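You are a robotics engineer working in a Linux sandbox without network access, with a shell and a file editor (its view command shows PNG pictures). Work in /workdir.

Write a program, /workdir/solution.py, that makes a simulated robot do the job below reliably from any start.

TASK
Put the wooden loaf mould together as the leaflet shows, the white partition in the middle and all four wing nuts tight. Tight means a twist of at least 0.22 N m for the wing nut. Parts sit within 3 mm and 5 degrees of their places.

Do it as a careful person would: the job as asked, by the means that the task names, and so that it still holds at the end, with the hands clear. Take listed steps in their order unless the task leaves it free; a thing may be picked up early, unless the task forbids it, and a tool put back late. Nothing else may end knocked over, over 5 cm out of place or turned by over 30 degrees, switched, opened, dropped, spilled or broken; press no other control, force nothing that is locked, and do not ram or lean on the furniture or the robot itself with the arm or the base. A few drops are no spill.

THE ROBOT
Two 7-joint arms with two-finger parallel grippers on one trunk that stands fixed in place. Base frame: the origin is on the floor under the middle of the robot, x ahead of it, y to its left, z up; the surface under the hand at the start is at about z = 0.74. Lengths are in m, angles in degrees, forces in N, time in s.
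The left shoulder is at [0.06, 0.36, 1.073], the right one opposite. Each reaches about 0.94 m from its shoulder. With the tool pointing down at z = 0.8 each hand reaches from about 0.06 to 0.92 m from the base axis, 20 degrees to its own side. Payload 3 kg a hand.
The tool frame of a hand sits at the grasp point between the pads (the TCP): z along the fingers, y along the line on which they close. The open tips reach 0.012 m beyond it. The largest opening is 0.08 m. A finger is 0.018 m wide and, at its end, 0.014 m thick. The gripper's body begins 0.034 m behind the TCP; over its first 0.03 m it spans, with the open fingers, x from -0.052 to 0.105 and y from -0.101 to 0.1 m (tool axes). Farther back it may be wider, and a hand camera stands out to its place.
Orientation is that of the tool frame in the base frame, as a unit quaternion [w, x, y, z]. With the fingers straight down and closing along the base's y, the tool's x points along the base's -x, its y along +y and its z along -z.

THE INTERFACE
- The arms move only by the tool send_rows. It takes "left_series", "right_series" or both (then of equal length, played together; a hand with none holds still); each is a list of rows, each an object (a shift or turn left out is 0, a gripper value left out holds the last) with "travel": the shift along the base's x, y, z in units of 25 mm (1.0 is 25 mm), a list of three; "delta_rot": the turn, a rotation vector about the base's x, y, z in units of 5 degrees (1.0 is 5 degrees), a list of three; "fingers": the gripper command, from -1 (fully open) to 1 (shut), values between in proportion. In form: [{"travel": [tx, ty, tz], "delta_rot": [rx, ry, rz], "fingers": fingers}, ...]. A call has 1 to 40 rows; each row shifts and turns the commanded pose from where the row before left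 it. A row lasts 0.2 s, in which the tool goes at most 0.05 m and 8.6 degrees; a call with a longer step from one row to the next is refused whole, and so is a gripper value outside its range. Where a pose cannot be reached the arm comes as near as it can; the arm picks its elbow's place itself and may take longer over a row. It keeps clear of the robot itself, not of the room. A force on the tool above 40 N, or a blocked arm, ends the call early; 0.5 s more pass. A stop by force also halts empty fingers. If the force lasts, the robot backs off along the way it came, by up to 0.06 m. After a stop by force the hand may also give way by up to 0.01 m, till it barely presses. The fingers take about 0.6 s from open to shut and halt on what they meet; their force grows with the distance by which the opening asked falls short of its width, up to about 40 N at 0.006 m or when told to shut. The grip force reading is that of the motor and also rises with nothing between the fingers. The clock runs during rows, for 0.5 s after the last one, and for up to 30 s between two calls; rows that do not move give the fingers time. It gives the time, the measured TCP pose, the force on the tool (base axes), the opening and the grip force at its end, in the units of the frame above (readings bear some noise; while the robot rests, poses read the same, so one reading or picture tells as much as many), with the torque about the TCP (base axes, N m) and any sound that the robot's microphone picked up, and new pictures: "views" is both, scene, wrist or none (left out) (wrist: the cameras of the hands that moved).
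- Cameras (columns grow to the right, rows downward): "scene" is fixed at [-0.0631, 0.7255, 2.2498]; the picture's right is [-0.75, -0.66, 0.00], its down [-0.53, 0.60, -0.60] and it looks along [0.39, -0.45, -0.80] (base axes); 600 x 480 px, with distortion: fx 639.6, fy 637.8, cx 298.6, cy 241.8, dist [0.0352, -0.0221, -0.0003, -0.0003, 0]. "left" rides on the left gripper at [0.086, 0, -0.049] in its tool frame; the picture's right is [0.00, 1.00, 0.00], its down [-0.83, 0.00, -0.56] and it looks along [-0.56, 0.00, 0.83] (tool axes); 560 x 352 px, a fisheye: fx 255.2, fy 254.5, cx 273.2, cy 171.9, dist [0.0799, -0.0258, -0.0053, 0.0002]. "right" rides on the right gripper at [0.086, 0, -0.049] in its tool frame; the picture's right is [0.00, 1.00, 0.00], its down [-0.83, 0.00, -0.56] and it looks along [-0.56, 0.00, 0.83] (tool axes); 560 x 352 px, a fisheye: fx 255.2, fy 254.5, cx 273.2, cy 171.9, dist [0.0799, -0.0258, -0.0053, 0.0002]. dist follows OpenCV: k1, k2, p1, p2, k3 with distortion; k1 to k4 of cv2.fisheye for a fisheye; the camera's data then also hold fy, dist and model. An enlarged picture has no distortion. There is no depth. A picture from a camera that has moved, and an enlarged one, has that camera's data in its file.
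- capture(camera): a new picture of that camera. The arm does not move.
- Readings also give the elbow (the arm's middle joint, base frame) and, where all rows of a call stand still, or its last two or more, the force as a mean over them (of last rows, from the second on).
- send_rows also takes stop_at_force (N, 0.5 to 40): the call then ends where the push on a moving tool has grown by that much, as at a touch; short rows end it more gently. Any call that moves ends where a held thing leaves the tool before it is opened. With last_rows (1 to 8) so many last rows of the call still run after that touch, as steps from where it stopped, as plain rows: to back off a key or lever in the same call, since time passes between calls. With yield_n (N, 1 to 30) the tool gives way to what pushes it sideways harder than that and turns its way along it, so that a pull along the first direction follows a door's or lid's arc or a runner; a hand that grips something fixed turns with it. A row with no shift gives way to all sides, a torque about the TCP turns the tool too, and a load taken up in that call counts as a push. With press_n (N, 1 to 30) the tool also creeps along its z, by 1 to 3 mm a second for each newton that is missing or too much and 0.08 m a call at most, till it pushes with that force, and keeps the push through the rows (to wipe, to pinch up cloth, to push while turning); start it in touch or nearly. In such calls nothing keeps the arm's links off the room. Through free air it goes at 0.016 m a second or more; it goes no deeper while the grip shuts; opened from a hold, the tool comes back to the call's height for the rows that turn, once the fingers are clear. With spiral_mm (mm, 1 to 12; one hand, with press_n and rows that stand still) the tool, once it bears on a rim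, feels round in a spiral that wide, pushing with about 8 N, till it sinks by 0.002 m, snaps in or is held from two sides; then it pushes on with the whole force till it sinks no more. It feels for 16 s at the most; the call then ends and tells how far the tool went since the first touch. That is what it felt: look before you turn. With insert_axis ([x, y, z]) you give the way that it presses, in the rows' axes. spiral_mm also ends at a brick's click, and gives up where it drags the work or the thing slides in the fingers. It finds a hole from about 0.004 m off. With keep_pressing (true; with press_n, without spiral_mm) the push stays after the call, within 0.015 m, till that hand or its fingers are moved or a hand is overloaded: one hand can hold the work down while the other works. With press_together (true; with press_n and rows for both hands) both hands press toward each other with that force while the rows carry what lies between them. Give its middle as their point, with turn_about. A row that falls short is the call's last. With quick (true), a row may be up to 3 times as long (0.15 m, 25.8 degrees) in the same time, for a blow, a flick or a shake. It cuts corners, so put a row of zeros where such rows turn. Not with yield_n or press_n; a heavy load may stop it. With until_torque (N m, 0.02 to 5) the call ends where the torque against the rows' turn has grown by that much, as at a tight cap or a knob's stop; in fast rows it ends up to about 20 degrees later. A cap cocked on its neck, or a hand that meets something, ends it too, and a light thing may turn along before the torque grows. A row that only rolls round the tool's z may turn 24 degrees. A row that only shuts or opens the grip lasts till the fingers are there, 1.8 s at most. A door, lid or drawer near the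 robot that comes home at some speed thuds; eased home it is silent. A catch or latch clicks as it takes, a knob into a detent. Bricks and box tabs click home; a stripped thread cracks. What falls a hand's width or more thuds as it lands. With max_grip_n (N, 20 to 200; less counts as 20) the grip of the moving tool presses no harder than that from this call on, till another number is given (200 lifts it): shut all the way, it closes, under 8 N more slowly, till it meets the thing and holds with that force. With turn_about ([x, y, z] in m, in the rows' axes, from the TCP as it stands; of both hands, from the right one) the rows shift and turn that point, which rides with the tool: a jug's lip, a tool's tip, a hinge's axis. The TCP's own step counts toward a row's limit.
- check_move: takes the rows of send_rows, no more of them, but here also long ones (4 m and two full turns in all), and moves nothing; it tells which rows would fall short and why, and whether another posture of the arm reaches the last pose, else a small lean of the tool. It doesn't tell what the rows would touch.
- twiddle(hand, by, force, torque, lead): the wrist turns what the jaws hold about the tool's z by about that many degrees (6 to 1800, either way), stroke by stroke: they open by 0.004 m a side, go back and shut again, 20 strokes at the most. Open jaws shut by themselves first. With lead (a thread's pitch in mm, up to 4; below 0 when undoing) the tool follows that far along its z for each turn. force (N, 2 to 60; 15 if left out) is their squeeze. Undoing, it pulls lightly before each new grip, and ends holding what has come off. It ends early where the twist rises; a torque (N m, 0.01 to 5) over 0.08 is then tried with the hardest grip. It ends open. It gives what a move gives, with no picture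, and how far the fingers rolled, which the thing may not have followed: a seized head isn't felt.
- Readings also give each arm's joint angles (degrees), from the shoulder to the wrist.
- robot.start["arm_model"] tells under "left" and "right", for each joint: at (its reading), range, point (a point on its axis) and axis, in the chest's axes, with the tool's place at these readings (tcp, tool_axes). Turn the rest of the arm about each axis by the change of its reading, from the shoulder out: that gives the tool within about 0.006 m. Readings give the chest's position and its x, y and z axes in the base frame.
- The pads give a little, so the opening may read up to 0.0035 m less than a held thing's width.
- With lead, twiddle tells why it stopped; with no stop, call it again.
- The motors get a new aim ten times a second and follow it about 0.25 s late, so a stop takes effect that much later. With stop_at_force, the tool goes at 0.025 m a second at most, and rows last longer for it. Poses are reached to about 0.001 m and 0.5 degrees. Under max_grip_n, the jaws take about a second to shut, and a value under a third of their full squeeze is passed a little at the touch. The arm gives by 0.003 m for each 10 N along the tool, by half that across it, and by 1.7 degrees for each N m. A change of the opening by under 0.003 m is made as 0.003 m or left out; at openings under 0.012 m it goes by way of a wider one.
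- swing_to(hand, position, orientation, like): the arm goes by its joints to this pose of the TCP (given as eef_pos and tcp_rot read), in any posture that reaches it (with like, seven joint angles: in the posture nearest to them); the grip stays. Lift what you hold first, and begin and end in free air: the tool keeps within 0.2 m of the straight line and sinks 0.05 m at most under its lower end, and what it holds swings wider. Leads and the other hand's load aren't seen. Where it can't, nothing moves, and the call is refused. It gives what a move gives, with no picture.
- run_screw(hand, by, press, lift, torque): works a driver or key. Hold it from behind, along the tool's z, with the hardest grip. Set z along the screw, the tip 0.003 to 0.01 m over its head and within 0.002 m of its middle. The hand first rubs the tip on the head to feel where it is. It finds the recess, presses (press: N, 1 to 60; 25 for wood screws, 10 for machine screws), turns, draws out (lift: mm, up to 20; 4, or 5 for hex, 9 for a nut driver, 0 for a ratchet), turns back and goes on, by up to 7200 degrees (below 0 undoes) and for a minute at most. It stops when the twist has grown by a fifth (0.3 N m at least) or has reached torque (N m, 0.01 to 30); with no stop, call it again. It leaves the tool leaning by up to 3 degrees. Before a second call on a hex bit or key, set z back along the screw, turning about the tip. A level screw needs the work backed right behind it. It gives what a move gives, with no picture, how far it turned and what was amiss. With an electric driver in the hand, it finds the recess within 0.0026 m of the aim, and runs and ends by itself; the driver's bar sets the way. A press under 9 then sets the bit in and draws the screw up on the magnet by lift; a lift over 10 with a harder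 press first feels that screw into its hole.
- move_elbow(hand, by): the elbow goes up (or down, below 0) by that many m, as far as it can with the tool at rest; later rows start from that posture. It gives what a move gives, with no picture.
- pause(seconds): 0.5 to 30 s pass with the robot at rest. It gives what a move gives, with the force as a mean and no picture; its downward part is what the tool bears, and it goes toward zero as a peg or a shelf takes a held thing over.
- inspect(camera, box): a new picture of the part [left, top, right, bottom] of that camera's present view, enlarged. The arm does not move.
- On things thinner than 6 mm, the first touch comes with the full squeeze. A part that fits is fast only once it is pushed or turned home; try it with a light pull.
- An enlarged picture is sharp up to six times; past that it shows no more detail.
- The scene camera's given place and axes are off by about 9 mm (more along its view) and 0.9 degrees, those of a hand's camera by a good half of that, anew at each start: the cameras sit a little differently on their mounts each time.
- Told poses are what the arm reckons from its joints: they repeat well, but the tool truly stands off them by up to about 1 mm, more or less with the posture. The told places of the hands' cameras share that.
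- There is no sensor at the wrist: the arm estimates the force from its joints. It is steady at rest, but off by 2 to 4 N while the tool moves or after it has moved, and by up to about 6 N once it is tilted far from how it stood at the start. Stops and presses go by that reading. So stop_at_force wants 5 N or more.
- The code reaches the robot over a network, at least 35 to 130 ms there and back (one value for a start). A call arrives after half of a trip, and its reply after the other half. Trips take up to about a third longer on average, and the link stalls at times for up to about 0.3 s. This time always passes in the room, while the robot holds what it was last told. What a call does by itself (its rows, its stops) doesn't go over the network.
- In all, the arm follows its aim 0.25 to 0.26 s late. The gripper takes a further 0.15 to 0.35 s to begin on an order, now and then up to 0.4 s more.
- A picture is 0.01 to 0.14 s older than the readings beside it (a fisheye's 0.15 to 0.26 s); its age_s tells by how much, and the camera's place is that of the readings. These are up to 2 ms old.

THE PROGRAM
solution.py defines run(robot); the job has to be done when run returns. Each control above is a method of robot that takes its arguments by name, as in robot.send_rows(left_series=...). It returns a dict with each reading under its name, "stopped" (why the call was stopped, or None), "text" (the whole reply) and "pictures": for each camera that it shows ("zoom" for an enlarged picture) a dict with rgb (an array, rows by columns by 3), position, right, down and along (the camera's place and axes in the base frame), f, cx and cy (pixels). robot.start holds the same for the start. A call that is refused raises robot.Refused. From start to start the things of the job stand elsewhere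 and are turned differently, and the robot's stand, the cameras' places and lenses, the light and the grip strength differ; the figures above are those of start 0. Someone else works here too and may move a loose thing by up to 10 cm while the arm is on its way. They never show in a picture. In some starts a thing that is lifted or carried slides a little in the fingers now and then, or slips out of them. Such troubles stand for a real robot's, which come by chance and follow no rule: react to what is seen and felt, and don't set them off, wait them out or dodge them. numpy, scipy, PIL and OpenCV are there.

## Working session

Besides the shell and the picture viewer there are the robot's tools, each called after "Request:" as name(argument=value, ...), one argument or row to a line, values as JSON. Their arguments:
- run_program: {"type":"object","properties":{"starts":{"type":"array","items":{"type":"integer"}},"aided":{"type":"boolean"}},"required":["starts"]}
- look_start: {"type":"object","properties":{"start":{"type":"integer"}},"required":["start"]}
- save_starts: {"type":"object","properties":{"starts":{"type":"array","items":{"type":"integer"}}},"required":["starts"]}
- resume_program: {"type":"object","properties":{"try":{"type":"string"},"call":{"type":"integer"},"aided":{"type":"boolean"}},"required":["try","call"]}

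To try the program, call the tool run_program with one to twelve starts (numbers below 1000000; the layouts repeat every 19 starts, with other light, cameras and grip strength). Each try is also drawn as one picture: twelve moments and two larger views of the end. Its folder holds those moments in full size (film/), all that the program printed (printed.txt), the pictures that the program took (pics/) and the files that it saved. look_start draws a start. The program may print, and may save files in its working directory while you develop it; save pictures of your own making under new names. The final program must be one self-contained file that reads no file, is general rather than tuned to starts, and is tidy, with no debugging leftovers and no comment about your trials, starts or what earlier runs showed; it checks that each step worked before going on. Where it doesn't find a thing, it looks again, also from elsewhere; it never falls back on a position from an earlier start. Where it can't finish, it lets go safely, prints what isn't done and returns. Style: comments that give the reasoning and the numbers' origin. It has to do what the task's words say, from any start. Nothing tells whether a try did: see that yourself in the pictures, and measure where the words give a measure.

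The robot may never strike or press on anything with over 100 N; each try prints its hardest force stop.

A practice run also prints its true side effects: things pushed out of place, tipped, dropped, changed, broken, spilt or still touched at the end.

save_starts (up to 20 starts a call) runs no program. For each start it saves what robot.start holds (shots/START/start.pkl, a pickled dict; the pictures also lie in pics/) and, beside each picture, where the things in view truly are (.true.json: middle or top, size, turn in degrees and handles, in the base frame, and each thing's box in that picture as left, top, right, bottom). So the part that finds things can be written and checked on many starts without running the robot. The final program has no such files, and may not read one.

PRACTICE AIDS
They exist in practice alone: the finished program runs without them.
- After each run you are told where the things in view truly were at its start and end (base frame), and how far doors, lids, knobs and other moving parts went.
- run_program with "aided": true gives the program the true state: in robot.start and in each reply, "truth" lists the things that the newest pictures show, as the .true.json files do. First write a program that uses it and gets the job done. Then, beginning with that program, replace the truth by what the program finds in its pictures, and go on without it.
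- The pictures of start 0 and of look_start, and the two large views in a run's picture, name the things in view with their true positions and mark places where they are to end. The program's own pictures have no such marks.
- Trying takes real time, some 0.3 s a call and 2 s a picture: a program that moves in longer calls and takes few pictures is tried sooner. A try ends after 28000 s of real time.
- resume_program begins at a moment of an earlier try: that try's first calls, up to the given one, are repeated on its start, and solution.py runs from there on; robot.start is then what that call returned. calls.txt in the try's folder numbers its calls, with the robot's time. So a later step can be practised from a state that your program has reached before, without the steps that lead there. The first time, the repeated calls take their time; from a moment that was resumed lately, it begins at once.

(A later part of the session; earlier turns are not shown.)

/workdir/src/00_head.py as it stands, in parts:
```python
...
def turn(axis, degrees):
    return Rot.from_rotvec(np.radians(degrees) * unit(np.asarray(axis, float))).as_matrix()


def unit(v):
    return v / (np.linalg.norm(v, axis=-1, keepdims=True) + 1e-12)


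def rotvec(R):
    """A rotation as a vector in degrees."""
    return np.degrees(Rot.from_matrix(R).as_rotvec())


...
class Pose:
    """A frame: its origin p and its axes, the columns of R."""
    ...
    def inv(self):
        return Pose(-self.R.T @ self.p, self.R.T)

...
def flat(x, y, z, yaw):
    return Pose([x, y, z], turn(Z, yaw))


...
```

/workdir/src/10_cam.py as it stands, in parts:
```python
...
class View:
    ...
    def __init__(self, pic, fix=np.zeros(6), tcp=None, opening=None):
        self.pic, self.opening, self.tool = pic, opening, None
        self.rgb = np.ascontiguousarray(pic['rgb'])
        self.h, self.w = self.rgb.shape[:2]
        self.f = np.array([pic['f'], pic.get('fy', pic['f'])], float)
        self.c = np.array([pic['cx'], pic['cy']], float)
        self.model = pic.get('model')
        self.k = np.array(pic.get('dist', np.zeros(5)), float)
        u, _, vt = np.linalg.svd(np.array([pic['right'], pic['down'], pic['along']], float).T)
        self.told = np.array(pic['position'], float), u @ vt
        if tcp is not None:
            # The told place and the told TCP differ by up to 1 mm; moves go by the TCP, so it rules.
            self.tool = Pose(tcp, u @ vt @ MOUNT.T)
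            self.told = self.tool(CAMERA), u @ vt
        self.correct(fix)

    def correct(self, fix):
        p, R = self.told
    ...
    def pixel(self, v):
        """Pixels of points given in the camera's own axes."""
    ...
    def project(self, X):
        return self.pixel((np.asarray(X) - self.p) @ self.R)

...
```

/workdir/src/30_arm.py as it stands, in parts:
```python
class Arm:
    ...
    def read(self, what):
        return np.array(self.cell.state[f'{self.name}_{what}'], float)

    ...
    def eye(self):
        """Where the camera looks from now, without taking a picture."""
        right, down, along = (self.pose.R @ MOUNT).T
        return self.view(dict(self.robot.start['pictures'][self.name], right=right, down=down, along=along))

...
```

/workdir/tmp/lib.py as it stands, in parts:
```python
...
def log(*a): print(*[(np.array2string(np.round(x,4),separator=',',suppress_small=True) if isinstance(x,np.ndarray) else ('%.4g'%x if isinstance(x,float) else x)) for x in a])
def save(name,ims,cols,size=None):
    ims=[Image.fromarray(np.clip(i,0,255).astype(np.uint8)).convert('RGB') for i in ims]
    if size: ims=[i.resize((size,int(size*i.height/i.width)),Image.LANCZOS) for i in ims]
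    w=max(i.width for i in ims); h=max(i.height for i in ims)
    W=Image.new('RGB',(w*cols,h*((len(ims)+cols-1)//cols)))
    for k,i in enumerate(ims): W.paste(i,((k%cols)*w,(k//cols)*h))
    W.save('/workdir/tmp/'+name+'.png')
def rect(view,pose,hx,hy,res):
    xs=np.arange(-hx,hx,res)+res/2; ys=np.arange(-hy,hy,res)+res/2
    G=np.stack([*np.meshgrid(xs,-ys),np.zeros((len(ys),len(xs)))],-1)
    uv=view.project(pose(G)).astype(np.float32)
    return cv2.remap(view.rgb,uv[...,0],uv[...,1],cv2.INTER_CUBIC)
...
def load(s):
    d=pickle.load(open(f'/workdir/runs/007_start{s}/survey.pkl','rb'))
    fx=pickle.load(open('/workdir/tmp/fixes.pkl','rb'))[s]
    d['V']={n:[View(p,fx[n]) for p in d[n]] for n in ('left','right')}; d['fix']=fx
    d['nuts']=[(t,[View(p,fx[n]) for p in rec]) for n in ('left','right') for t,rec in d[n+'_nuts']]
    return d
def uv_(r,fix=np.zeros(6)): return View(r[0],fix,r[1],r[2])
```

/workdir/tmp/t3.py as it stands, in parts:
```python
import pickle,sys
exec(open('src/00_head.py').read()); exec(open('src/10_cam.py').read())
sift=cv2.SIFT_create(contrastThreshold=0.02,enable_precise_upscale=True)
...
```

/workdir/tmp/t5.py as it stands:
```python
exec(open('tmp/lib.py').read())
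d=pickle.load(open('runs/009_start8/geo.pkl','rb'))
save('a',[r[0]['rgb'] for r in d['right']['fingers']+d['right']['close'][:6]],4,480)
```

Request:
run_program(
  starts=[8,15,18],
  aided=true,
)

```text
start 8: the program ran to its end; ended at 189 s after 141 calls; force stops 1, the hardest at 40 N; side effects: none; picture: runs/009_start8/film.png
truly, at the start (base frame, m): studded base board middle [0.571, 0.087, 0.786], turned 80.0 degrees; grooved side middle [0.495, 0.32, 0.779], turned -2.0 degrees; end wall middle [0.538, 0.421, 0.779], turned -92.0 degrees; grooved side middle [0.51, -0.166, 0.779], turned -8.0 degrees; end wall middle [0.539, -0.248, 0.779], turned -98.0 degrees; loaf partition middle [0.529, -0.317, 0.779], turned -98.0 degrees; wing nut middle [0.421, 0.24, 0.746], turned 104.0 degrees; wing nut middle [0.428, 0.516, 0.746], turned 52.0 degrees; wing nut middle [0.633, -0.244, 0.752], turned 161.0 degrees; wing nut middle [0.428, -0.321, 0.752], turned -38.0 degrees; right mould parts board middle [0.5, -0.238, 0.749], turned -98.0 degrees; loaf mould leaflet middle [0.832, 0.192, 0.873], turned -76.0 degrees; left mould parts board middle [0.497, 0.392, 0.749], turned -92.0 degrees
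truly, at the end (base frame, m): studded base board middle [0.571, 0.087, 0.786], turned 80.0 degrees; grooved side middle [0.495, 0.32, 0.779], turned -2.0 degrees; end wall middle [0.538, 0.421, 0.779], turned -92.0 degrees; grooved side middle [0.51, -0.166, 0.779], turned -8.0 degrees; end wall middle [0.539, -0.248, 0.779], turned -98.0 degrees; loaf partition middle [0.529, -0.317, 0.779], turned -98.0 degrees; wing nut middle [0.421, 0.24, 0.746], turned 104.0 degrees; wing nut middle [0.428, 0.516, 0.746], turned 52.0 degrees; wing nut middle [0.633, -0.244, 0.752], turned 161.0 degrees; wing nut middle [0.428, -0.321, 0.752], turned -38.0 degrees; right mould parts board middle [0.5, -0.238, 0.749], turned -98.0 degrees; thumb nut middle [0.568, -0.768, 0.746], turned -90.0 degrees; thumb nut middle [0.642, -0.768, 0.746], turned -90.0 degrees; left mould parts board middle [0.497, 0.392, 0.749], turned -92.0 degrees; green letter block middle [0.665, -0.85, 0.76], turned -90.0 degrees; purple letter block middle [0.665, -0.88, 0.76], turned -90.0 degrees

start 15: the program ran to its end; ended at 191 s after 141 calls; force stops 1, the hardest at 40 N; side effects: none; picture: runs/009_start15/film.png
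truly, at the start (base frame, m): studded base board middle [0.53, 0.145, 0.786], turned 14.0 degrees; grooved side middle [0.491, 0.34, 0.779], turned -168.0 degrees; end wall middle [0.56, 0.445, 0.779], turned -81.0 degrees; grooved side middle [0.504, -0.122, 0.779], turned 11.0 degrees; end wall middle [0.508, -0.198, 0.779], turned -81.0 degrees; loaf partition middle [0.519, -0.267, 0.779], turned -81.0 degrees; wing nut middle [0.366, 0.374, 0.746], turned 158.0 degrees; wing nut middle [0.469, 0.432, 0.752], turned -28.0 degrees; wing nut middle [0.347, -0.246, 0.752], turned 15.0 degrees; wing nut middle [0.385, -0.314, 0.752], turned -155.0 degrees; left mould parts board middle [0.525, 0.409, 0.749], turned -81.0 degrees; right mould parts board middle [0.468, -0.199, 0.749], turned -81.0 degrees; loaf mould leaflet middle [0.848, 0.067, 0.873], turned -88.0 degrees
truly, at the end (base frame, m): studded base board middle [0.53, 0.145, 0.786], turned 14.0 degrees; grooved side middle [0.491, 0.34, 0.779], turned -168.0 degrees; end wall middle [0.56, 0.445, 0.779], turned -81.0 degrees; grooved side middle [0.504, -0.122, 0.779], turned 11.0 degrees; end wall middle [0.508, -0.198, 0.779], turned -81.0 degrees; loaf partition middle [0.519, -0.267, 0.779], turned -81.0 degrees; wing nut middle [0.366, 0.374, 0.746], turned 158.0 degrees; wing nut middle [0.469, 0.432, 0.752], turned -28.0 degrees; wing nut middle [0.347, -0.246, 0.752], turned 15.0 degrees; wing nut middle [0.385, -0.314, 0.752], turned -155.0 degrees; right mould parts board middle [0.468, -0.199, 0.749], turned -81.0 degrees; thumb nut middle [0.568, -0.768, 0.746], turned -90.0 degrees; thumb nut middle [0.642, -0.768, 0.746], turned -90.0 degrees; left mould parts board middle [0.525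, 0.409, 0.749], turned -81.0 degrees; green letter block middle [0.665, -0.85, 0.76], turned -90.0 degrees; purple letter block middle [0.665, -0.88, 0.76], turned -90.0 degrees

start 18: the program ran to its end; ended at 194 s after 137 calls; force stops 1, the hardest at 40 N; side effects: none; picture: runs/009_start18/film.png
truly, at the start (base frame, m): studded base board middle [0.608, 0.086, 0.786], turned 86.0 degrees; grooved side middle [0.582, 0.359, 0.779], turned 179.0 degrees; end wall middle [0.523, 0.439, 0.779], turned -89.0 degrees; grooved side middle [0.461, -0.13, 0.779], turned 5.0 degrees; end wall middle [0.507, -0.203, 0.779], turned -85.0 degrees; loaf partition middle [0.512, -0.273, 0.779], turned -85.0 degrees; wing nut middle [0.372, 0.299, 0.751], turned 22.0 degrees; wing nut middle [0.377, 0.499, 0.752], turned 145.0 degrees; wing nut middle [0.361, -0.205, 0.756], turned 10.0 degrees; wing nut middle [0.367, -0.259, 0.752], turned 18.0 degrees; left mould parts board middle [0.483, 0.409, 0.749], turned -89.0 degrees; right mould parts board middle [0.467, -0.201, 0.749], turned -85.0 degrees; loaf mould leaflet middle [0.835, 0.009, 0.873], turned -92.0 degrees
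truly, at the end (base frame, m): studded base board middle [0.608, 0.086, 0.786], turned 86.0 degrees; grooved side middle [0.582, 0.359, 0.779], turned 179.0 degrees; end wall middle [0.523, 0.439, 0.779], turned -89.0 degrees; grooved side middle [0.461, -0.13, 0.779], turned 5.0 degrees; end wall middle [0.507, -0.203, 0.779], turned -85.0 degrees; loaf partition middle [0.512, -0.273, 0.779], turned -85.0 degrees; wing nut middle [0.372, 0.299, 0.751], turned 22.0 degrees; wing nut middle [0.377, 0.499, 0.752], turned 145.0 degrees; wing nut middle [0.361, -0.205, 0.756], turned 10.0 degrees; wing nut middle [0.367, -0.259, 0.752], turned 18.0 degrees; thumb nut middle [0.568, -0.718, 0.746], turned -90.0 degrees; thumb nut middle [0.642, -0.718, 0.746], turned -90.0 degrees; right mould parts board middle [0.467, -0.201, 0.749], turned -85.0 degrees; green letter block middle [0.665, -0.8, 0.76], turned -90.0 degrees; left mould parts board middle [0.483, 0.409, 0.749], turned -89.0 degrees; purple letter block middle [0.665, -0.83, 0.76], turned -90.0 degrees
```

```bash
cd /workdir; cat runs/009_start*/log.txt | cut -c1-200; sed -i 's/008_/009_/' tmp/t5.py; python3 tmp/t5.py
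```

```text
left [-0.0018,-0.0058, 0.0044, 0.0092,-0.0027,-0.0026] 2182
right [-0.0006,-0.0012,-0.0018, 0.0034,-0.0027, 0.0007] 2066
0 [ 0.5501,-0.4701, 0.7523] [  -8.6,  30. ,  -3.1, 134. ,   6. ,  16.2,-107. ] [-1.3, 1.6,-0.1] [-0.17,-0.07, 0.04] stopped in row 26 (right hand): the force on the tool changed by as much as was aske
20 [ 0.5505,-0.47  , 0.7547] [  8. , 31.4,-18.6,133.1,-36.8, 17.5,-62.8] [0.6,3.1,1.4] [-0.15,-0.03, 0.11] stopped in row 26 (right hand): the force on the tool changed by as much as was asked; the co
30 [ 0.5497,-0.4697, 0.7551] [ 12.6, 32.5,-20.8,131.1,-52.4, 24.3,-45.6] [-0.9, 1.4, 0.9] [ 0.07,-0.09, 0.01] stopped in row 24 (right hand): the force on the tool changed by as much as was asked; the
-45 [ 0.55  ,-0.4706, 0.7868] [ -32.2,  33.6,   8.1, 120. ,  43.7,  57.5,-148.8] [-0.7,-0.1,-0.2] [-0.04, 0.13, 0.02] stopped in row 8 (right hand): the force on the tool changed by as much as was ask
-60 [ 0.5502,-0.4696, 0.7991] [ -37.4,  38.4,   9.2, 114. ,  46.6,  72. ,-151.8] [-0.3, 3. , 0.3] [-0.21, 0.01,-0.1 ] stopped in row 3 (right hand): the force on the tool changed by as much as was ask
-70 [ 0.5496,-0.4703, 0.8191] [ -41.3,  41.4,  10.6, 110. ,  48.1,  82.7,-152. ] [-0.2,-0.3, 0.4] [-0.07, 0.19,-0.04] stopped in row 1 (right hand): the force on the tool changed by as much as was ask
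left [ 0.0049, 0.0015, 0.0088,-0.0004, 0.0059, 0.0023] 1607
right [ 0.0019, 0.0026,-0.0003,-0.0017, 0.0072,-0.0045] 2045
0 [ 0.5507,-0.4704, 0.7524] [  -8.5,  30. ,  -3.2, 133.9,   6. ,  16.2,-107.1] [-0.8, 1.6, 0.4] [-0.07,-0.01, 0.03] stopped in row 27 (right hand): the force on the tool changed by as much as was aske
20 [ 0.5494,-0.4696, 0.7547] [  8.1, 31.3,-18.8,133.5,-37. , 17. ,-62.5] [-1.8, 0.7, 0.5] [-0.15,-0.31, 0.02] stopped in row 25 (right hand): the force on the tool changed by as much as was asked; the
30 [ 0.5497,-0.47  , 0.755 ] [ 12.7, 32.5,-20.8,131. ,-52.3, 24.6,-45.3] [-1.5, 0.9, 1.6] [ 0.22,-0.39, 0.13] stopped in row 25 (right hand): the force on the tool changed by as much as was asked; the
-45 [ 0.551 ,-0.4701, 0.7727] [ -32.2,  35.5,   8.3, 119.2,  43.8,  56.3,-149.6] [-0.4, 1. , 0.8] [-0.1 , 0.  , 0.09] stopped in row 15 (right hand): the force on the tool changed by as much as was as
-60 [ 0.5502,-0.4693, 0.7998] [ -37.8,  38.4,   9.5, 114.1,  46.9,  72.1,-151.8] [0.6,1.6,1.1] [-0.03, 0.1 ,-0.03] stopped in row 3 (right hand): the force on the tool changed by as much as was asked;
-70 [ 0.5497,-0.4706, 0.82  ] [ -41.6,  41.7,  10.9, 109.8,  48. ,  83.1,-152. ] [-0.3, 2.1, 1.2] [-0.02, 0.06, 0.18] stopped in row 2 (right hand): the force on the tool changed by as much as was ask
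left [ 0.0005,-0.0009,-0.0051,-0.0059,-0.0067, 0.0045] 1553
right [ 0.006 ,-0.0005, 0.0028, 0.0012, 0.0041, 0.0067] 1175
0 [ 0.5502,-0.4703, 0.7524] [  -8.4,  30. ,  -3.4, 134. ,   6.2,  16.1,-107.1] [ 0.4,-1.3, 1.8] [ 0.29, 0.04,-0.07] stopped in row 26 (right hand): the force on the tool changed by as much as was aske
20 [ 0.5504,-0.469 , 0.7547] [  9.6, 31.5,-19.9,133.5,-35.4, 16.7,-63.4] [-0.8,-1.3,-1.4] [ 0.43,-0.12, 0.14] stopped in row 25 (right hand): the force on the tool changed by as much as was asked; the
30 [ 0.5501,-0.4709, 0.7552] [ 13.9, 32.8,-22.1,131.2,-50.3, 23.5,-47.4] [ 0.2, 0.7,-2. ] [-0.04, 0.13, 0.09] stopped in row 25 (right hand): the force on the tool changed by as much as was asked; the
-45 [ 0.5501,-0.47  , 0.7726] [ -30.6,  35.4,   6.8, 119.2,  44.6,  56.7,-150.1] [-0.4,-0.3, 3.8] [-0.1 , 0.01,-0.14] stopped in row 16 (right hand): the force on the tool changed by as much as was as
-60 [ 0.5494,-0.4696, 0.7991] [ -36.3,  38.3,   8. , 114.1,  47.5,  72.4,-152.3] [-1. , 2.1, 7.7] [-0.89, 0.15,-0.04] stopped in row 3 (right hand): the force on the tool changed by as much as was ask
-70 [ 0.5501,-0.4709, 0.8186] [ -40.1,  41.4,   9.3, 109.8,  48.5,  83.1,-152.4] [0.1,1.2,5.1] [-0.52, 0.2 ,-0.04] stopped in row 2 (right hand): the force on the tool changed by as much as was asked;
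```

View /workdir/tmp/a.png

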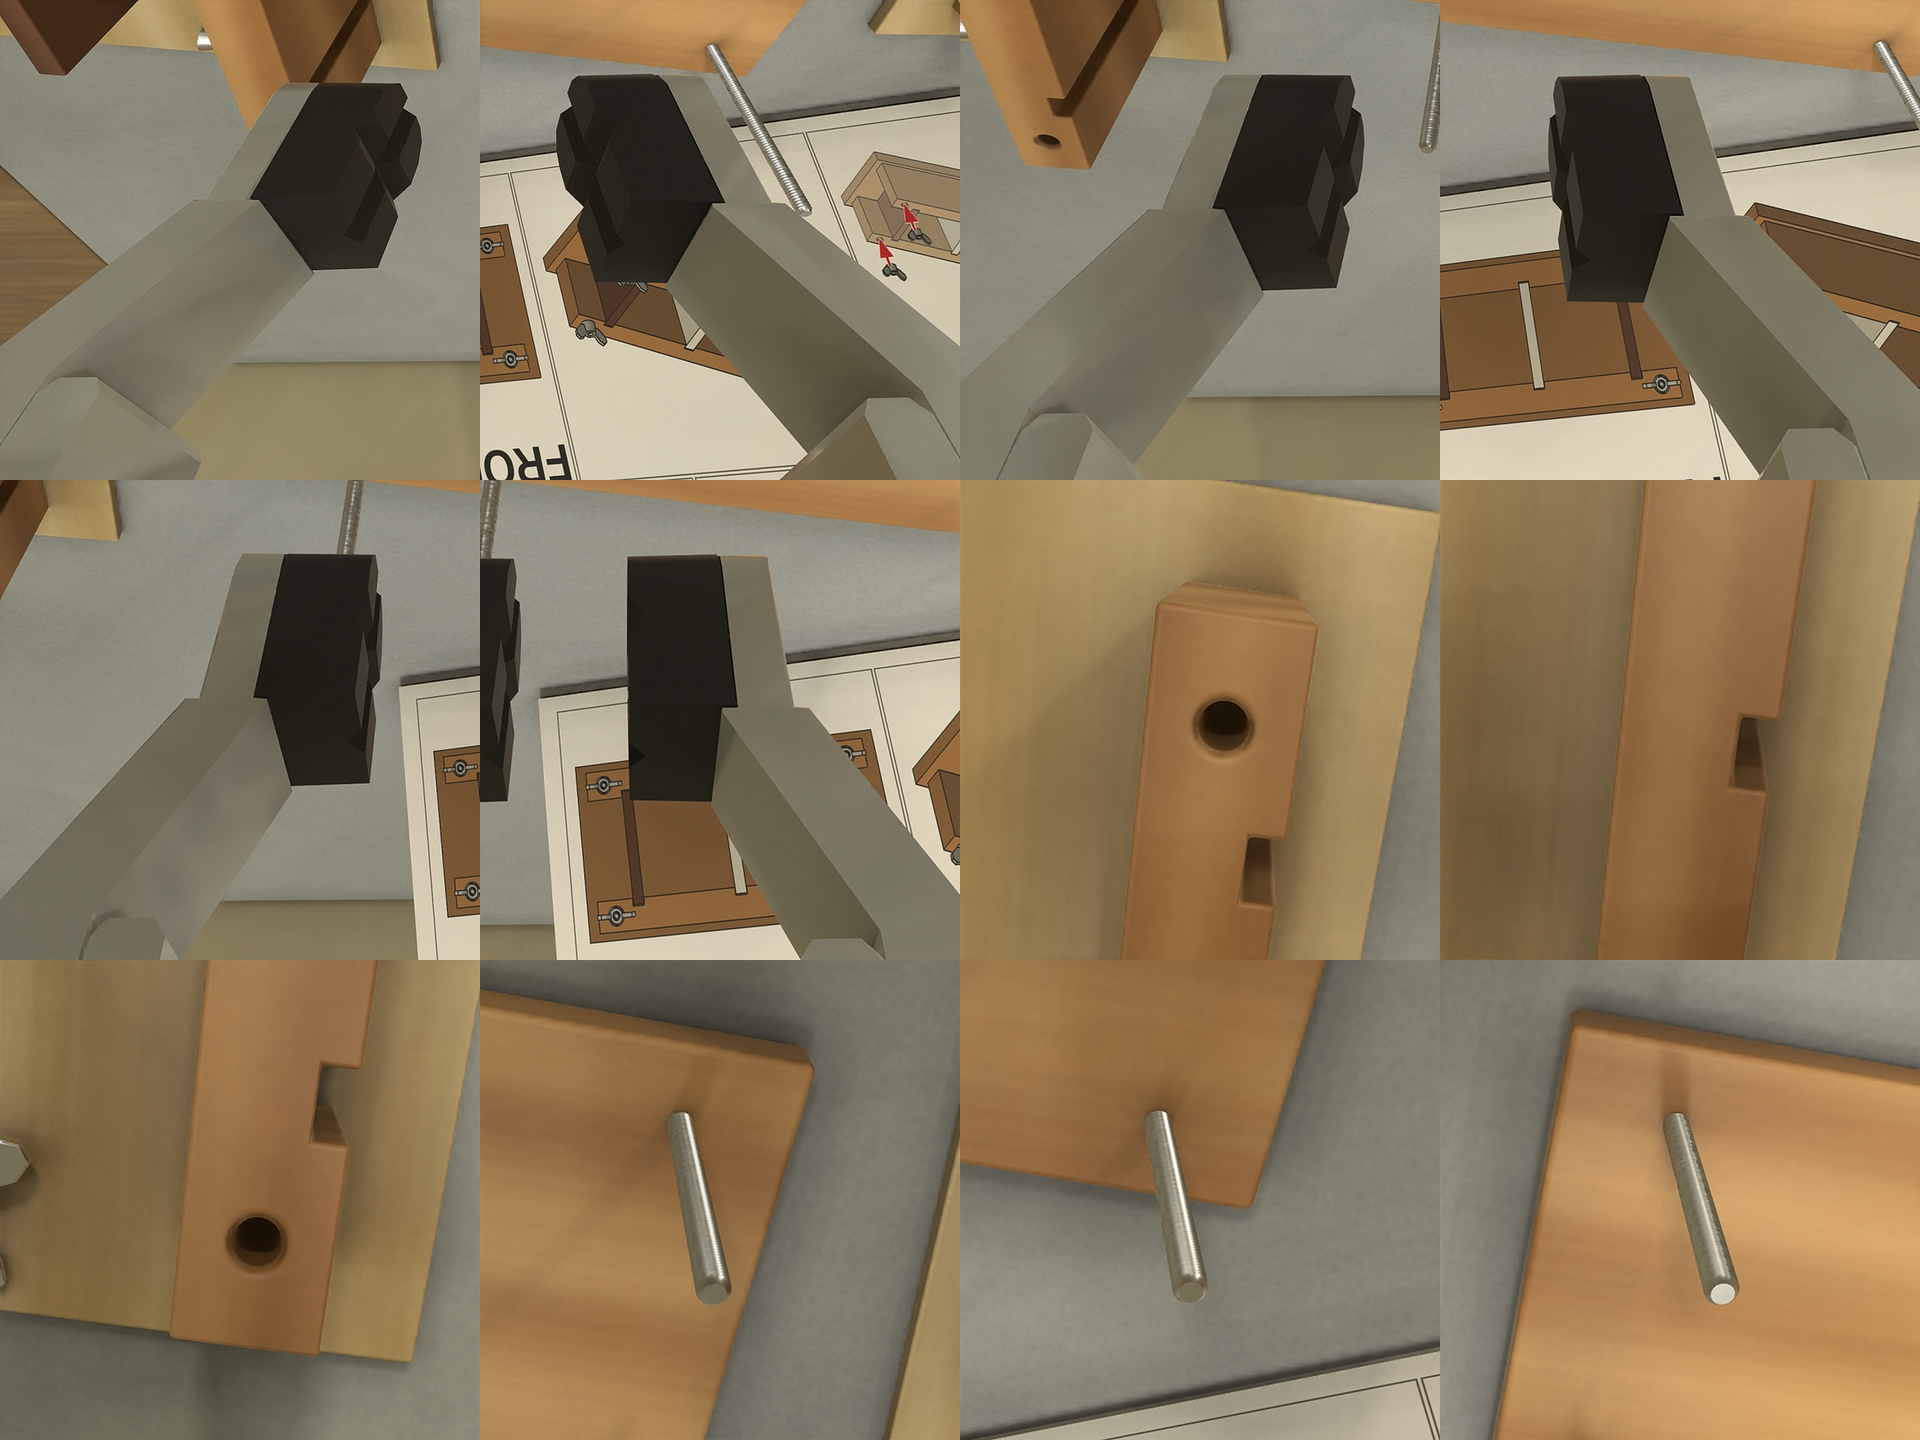

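```bash
cd /workdir; python3 - <<'E'
s=open('src/10_cam.py').read()
s=s.replace("""        self.correct(fix)

    def correct""","""        self.blurred = {}
        self.correct(fix)

    def correct""")
s=s.rstrip()+'''

    def inside(self, points):
        """Which points lie in the picture, within the lens circle and short of the hand's body."""
        v = (points - self.p) @ self.R
        uv = self.pixel(v)
        ok = (uv > 3).all(-1) & (uv < [self.w - 4, self.h - 4]).all(-1)
        return ok & (unit(v)[..., 2] > 0.47) & (v[..., 1] < 0.72 * v[..., 2])

    def tones(self, blur):
        """Log colours, in which an edge is as strong in shade as in light; blur in px."""
        blur = 0.8 * 2 ** int(np.clip(np.round(np.log2(blur / 0.8)), 0, 3))
        if blur not in self.blurred:
            self.blurred[blur] = cv2.GaussianBlur(np.log(self.rgb + np.float32(20)), (0, 0), blur)
        return self.blurred[blur], blur


def sample(image, uv):
    """An image's values at these pixels, of any array shape."""
    grid = uv.reshape(-1, uv.shape[-2], 2).astype(np.float32)
    values = cv2.remap(image, grid, None, cv2.INTER_LINEAR, borderMode=cv2.BORDER_REPLICATE)
    return values.reshape(uv.shape[:-1] + image.shape[2:])


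'''
open('src/10_cam.py','w').write(s)
E
cat > src/12_fit.py <<'E'
class Shape:
    """A thing as the edges that it shows and the convex solids that hide them."""
    def __init__(self, spacing):
        self.spacing, self.cones, self.solids = spacing, [], []
        self.marks = np.zeros((0, 4, 3))  # point, tangent and the normals of the two faces that meet

    def edge(self, a, b, face, other=None, spacing=None):
        a, b = np.array(a, float), np.array(b, float)
        n = max(1, int(round(np.linalg.norm(b - a) / (spacing or self.spacing))))
        rest = [unit(b - a), face, face if other is None else other]
        self.marks = np.r_[self.marks, [[a + (b - a) * (i + 0.5) / n, *rest] for i in range(n)]]

    def ring(self, centre, radius, face, rim=False, n=16):
        """A level circle: a hole's mouth, or with rim a round body's edge."""
        for a in np.arange(n) * 2 * np.pi / n:
            out = np.array([np.cos(a), np.sin(a), 0])
            self.marks = np.r_[self.marks, [[centre + radius * out, np.cross(Z, out), face, out if rim else face]]]

    def solid(self, normals, points):
        normals = unit(np.array(normals, float))
        self.solids.append((normals, (normals * points).sum(1)))

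    def block(self, low, high):
        self.solid([X, Y, Z, -X, -Y, -Z], np.array([high] * 3 + [low] * 3, float))

    def box(self, low, high, skip=()):
        """A box with its twelve edges, less those between the pairs of faces in skip."""
        ends = np.array([low, high], float)
        for i, j, k in ((0, 1, 2), (1, 2, 0), (2, 0, 1)):
            for u in (0, 1):
                for v in (0, 1):
                    if {'-+'[u] + 'xyz'[j], '-+'[v] + 'xyz'[k]} not in skip:
                        line = ends.copy()
                        line[:, j], line[:, k] = ends[u, j], ends[v, k]
                        self.edge(*line, np.eye(3)[j] * (2 * u - 1), np.eye(3)[k] * (2 * v - 1))
        self.block(low, high)

    def hides(self, points, eye, margin):
        """Which points the solids, grown by margin, hide from the eye (all in the shape's frame)."""
        hidden = np.zeros(len(points), bool)
        for normals, offsets in self.solids:
            out, rate = points @ normals.T - offsets - margin, (eye - points) @ normals.T
            at = -out / np.where(np.abs(rate) < 1e-9, 1e-9, rate)
            enter = np.where(rate <= -1e-9, at, 0).max(1, initial=0)
            hidden |= enter < np.where(rate > -1e-9, at, 1).min(1, initial=1)
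        return hidden

    def seen_from(self, eye):
        """Points and tangents of the edges that show from there, outlines of round parts included."""
        points, tangents, face, other = self.marks.transpose(1, 0, 2)
        sight = unit(eye - points)
        keep = ((face * sight).sum(1) > 0.03) | ((other * sight).sum(1) > 0.03)
        points, tangents = [points[keep]], [tangents[keep]]
        for foot, r0, height, r1, n in self.cones:
            d = eye - foot
            cosine = (r0 + (r1 - r0) * d[2] / height) / (np.hypot(d[0], d[1]) + 1e-9)
            if abs(cosine) < 0.95:
                for side in (-1, 1):
                    a = np.arctan2(d[1], d[0]) + side * np.arccos(cosine)
                    out = np.array([np.cos(a), np.sin(a), 0])
                    run = (r1 - r0) * out + height * Z
                    points.append(foot + r0 * out + np.outer((np.arange(n) + 0.5) / n, run))
                    tangents.append(np.tile(unit(run), (n, 1)))
        points, tangents = np.concatenate(points), np.concatenate(tangents)
        keep = ~self.hides(points, eye, -0.0002) & (np.abs((tangents * unit(eye - points)).sum(1)) < 0.96)
        return points[keep], tangents[keep]


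def finger_shape(opening):
    """Both fingers in the tool frame: the pad, the slanting shank, the root."""
    shape = Shape(0.002)
    for s in (-1, 1):
        for x, y0, y1, z0, z1 in ((0.009, 0, 0.014, -0.007, 0.0124), (0.009, 0.007, 0.02, -0.016, -0.007),
                                  (0.011, 0.011, 0.027, -0.04, -0.016)):
            ys = s * (opening / 2 + np.array([y0, y1]))
            shape.block([-x, ys.min(), z0], [x, ys.max(), z1])
    return shape


def in_the_open(view, points, others=(), fingers=True):
    """Which points the view shows, past the fingers and the other (shape, pose) pairs."""
    ok = view.inside(points)
    screens = list(others) + ([(finger_shape(view.opening), view.tool)] if fingers and view.tool else [])
    for shape, pose in screens:
        back = pose.inv()
        ok &= ~shape.hides(back(points), back(view.p), 0.0006)
    return ok


def find_edges(view, points, tangents, reach):
    """Look across each expected edge, reach (m) either way, for a step in colour.

    Gives the found pixel, the edge's normal there, metres per pixel and the step's strength (0 to 1).
    """
    uv = view.project(points)
    along = unit(view.project(points + 1e-4 * tangents) - uv)
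    across = along[:, ::-1] * [1, -1]
    scale = np.linalg.norm(points - view.p, axis=1) / view.f[0]
    step = np.maximum(reach / scale / 8, 0.3)
    tones, blur = view.tones(np.median(step) * 0.9)
    offsets = np.arange(-10, 11)[:, None, None] * step[:, None, None, None] * across[:, None, None]
    spread = np.array([-1.5, 0, 1.5])[:, None] * blur * along[:, None, None]
    profile = sample(tones, uv[:, None, None] + offsets + spread).mean(2)
    rise = np.linalg.norm(profile[:, 2:] - profile[:, :-2], axis=2) / (2 * step[:, None]) * blur
    low, mid, high = rise[:, :-2], rise[:, 1:-1], rise[:, 2:]
    strength = mid ** 2 / (mid ** 2 + 0.04 ** 2) * ((mid >= low) & (mid > high))  # grain gives about 0.01
    k = (strength * mid ** 0.25 * np.exp(-(np.arange(-8, 9) / 8) ** 2)).argmax(1)
    low, mid, high, strength = (a[np.arange(len(k)), k] for a in (low, mid, high, strength))
    peak = (k - 8 + np.clip((low - high) / (2 * (low - 2 * mid + high) - 1e-9), -0.5, 0.5)) * step
    return uv + peak[:, None] * across, across, scale, strength


def edge_sightings(shape, pose, views, reach, others=(), fingers=True):
    sightings = []
    for view in views:
        points, tangents = shape.seen_from(pose.inv()(view.p))
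        keep = in_the_open(view, pose(points), others, fingers)
        if keep.sum() > 3:
            found = find_edges(view, pose(points[keep]), tangents[keep] @ pose.R.T, reach)
            sightings.append((view, points[keep], *found))
    return sightings


def edge_misses(sightings, pose):
    """How far (m) each expected edge lies off the found one."""
    return np.concatenate([((view.project(pose(points)) - uv) * across).sum(1) * scale
                           for view, points, uv, across, scale, _ in sightings])


def nudged(pose, change):
    return Pose(pose.p + change[:3], cv2.Rodrigues(np.array(change[3:], float))[0] @ pose.R)


def fit(shape, pose, views, reaches, slack, others=(), fingers=True):
    """Draw the shape's edges onto those in the views, looking less far each round.

    slack: how far the pose may well be off, in m along and degrees about the base's axes.
    Gives the pose, the share of its edges that were found in place, and their number.
    """
    slack = np.r_[slack[:3], np.radians(slack[3:])] + 1e-7
    prior = pose
    for reach in reaches:
        sightings = edge_sightings(shape, pose, views, reach, others, fingers)
        if not sightings:
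            return pose, 0.0, 0
        scale, strength = (np.concatenate([s[i] for s in sightings]) for i in (4, 5))
        noise = np.maximum(0.3 * reach, 0.6 * scale)
        miss = edge_misses(sightings, pose)
        J = np.array([edge_misses(sightings, nudged(pose, e * 1e-5)) - miss for e in np.eye(6)]).T / 1e-5
        off = np.r_[pose.p - prior.p, np.radians(rotvec(pose.R @ prior.R.T))]
        change = np.zeros(6)
        for _ in range(4):
            # Neighbouring points on an edge share their errors, so each counts as a third.
            weight = strength / (1 + ((miss + J @ change) / noise) ** 2) ** 2 / noise ** 2 / 3
            change = -np.linalg.solve(J.T @ (J * weight[:, None]) + np.diag(slack ** -2.0),
                                      J.T @ (weight * miss) + off / slack ** 2)
        pose = nudged(pose, change)
    agree = strength * np.exp(-((miss + J @ change) / (1.5 * noise)) ** 2)
    return pose, float(agree.mean()), len(agree)


E
cat >> tmp/lib.py <<'E'
def draw(view,shape,pose,k=1,others=(),fingers=True,img=None,col=(0,255,0)):
    if img is None: img=cv2.resize(view.rgb,None,fx=k,fy=k,interpolation=cv2.INTER_CUBIC)
    P,Tn=shape.seen_from(pose.inv()(view.p)); P=pose(P); P=P[in_the_open(view,P,others,fingers)]
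    for u in view.project(P): cv2.circle(img,(int(((u[0]+.5)*k-.5)*16),int(((u[1]+.5)*k-.5)*16)),20,col,-1,cv2.LINE_AA,4)
    return img
E
cat > tmp/t6.py <<'E'
exec(open('tmp/lib.py').read())
d=pickle.load(open('runs/009_start8/geo.pkl','rb'))['right']
V=[uv_(r,d['fix']) for r in d['close']]
S=flat(0.51,-0.166,0.812,-8)
ims=[]
for v,x in zip(V[:3],(-0.112,0,0.112)):
    im=rect(v,S@Pose([x,0,0]),0.03,0.02,0.0001)
    ims.append(im)
for im in ims:
    for i in range(0,600,50): cv2.line(im,(i,0),(i,8),(0,0,255))
    for i in range(0,400,50): cv2.line(im,(0,i),(8,i),(0,0,255))
# nut face on
dd=load(0); t,vs=dd['nuts'][3]; print(t)
N=Pose(t['centre'],turn(Z,t['yaw'])@turn(X,26))
for sg in (26,-26):
    im=rect(vs[0],Pose(np.array(t['centre'])+[0,0,0.002],turn(Z,t['yaw'])@turn(X,sg)),0.024,0.016,0.00008); ims.append(im)
save('a',ims,3)
E
python3 tmp/t6.py
```

```text
{'name': 'wing nut', 'centre': [0.741, -0.371, 0.752], 'size': [0.036, 0.015, 0.02], 'yaw': -90.0, 'tilt': 116, 'foot_top_z': [0.741, 0.763]}
```

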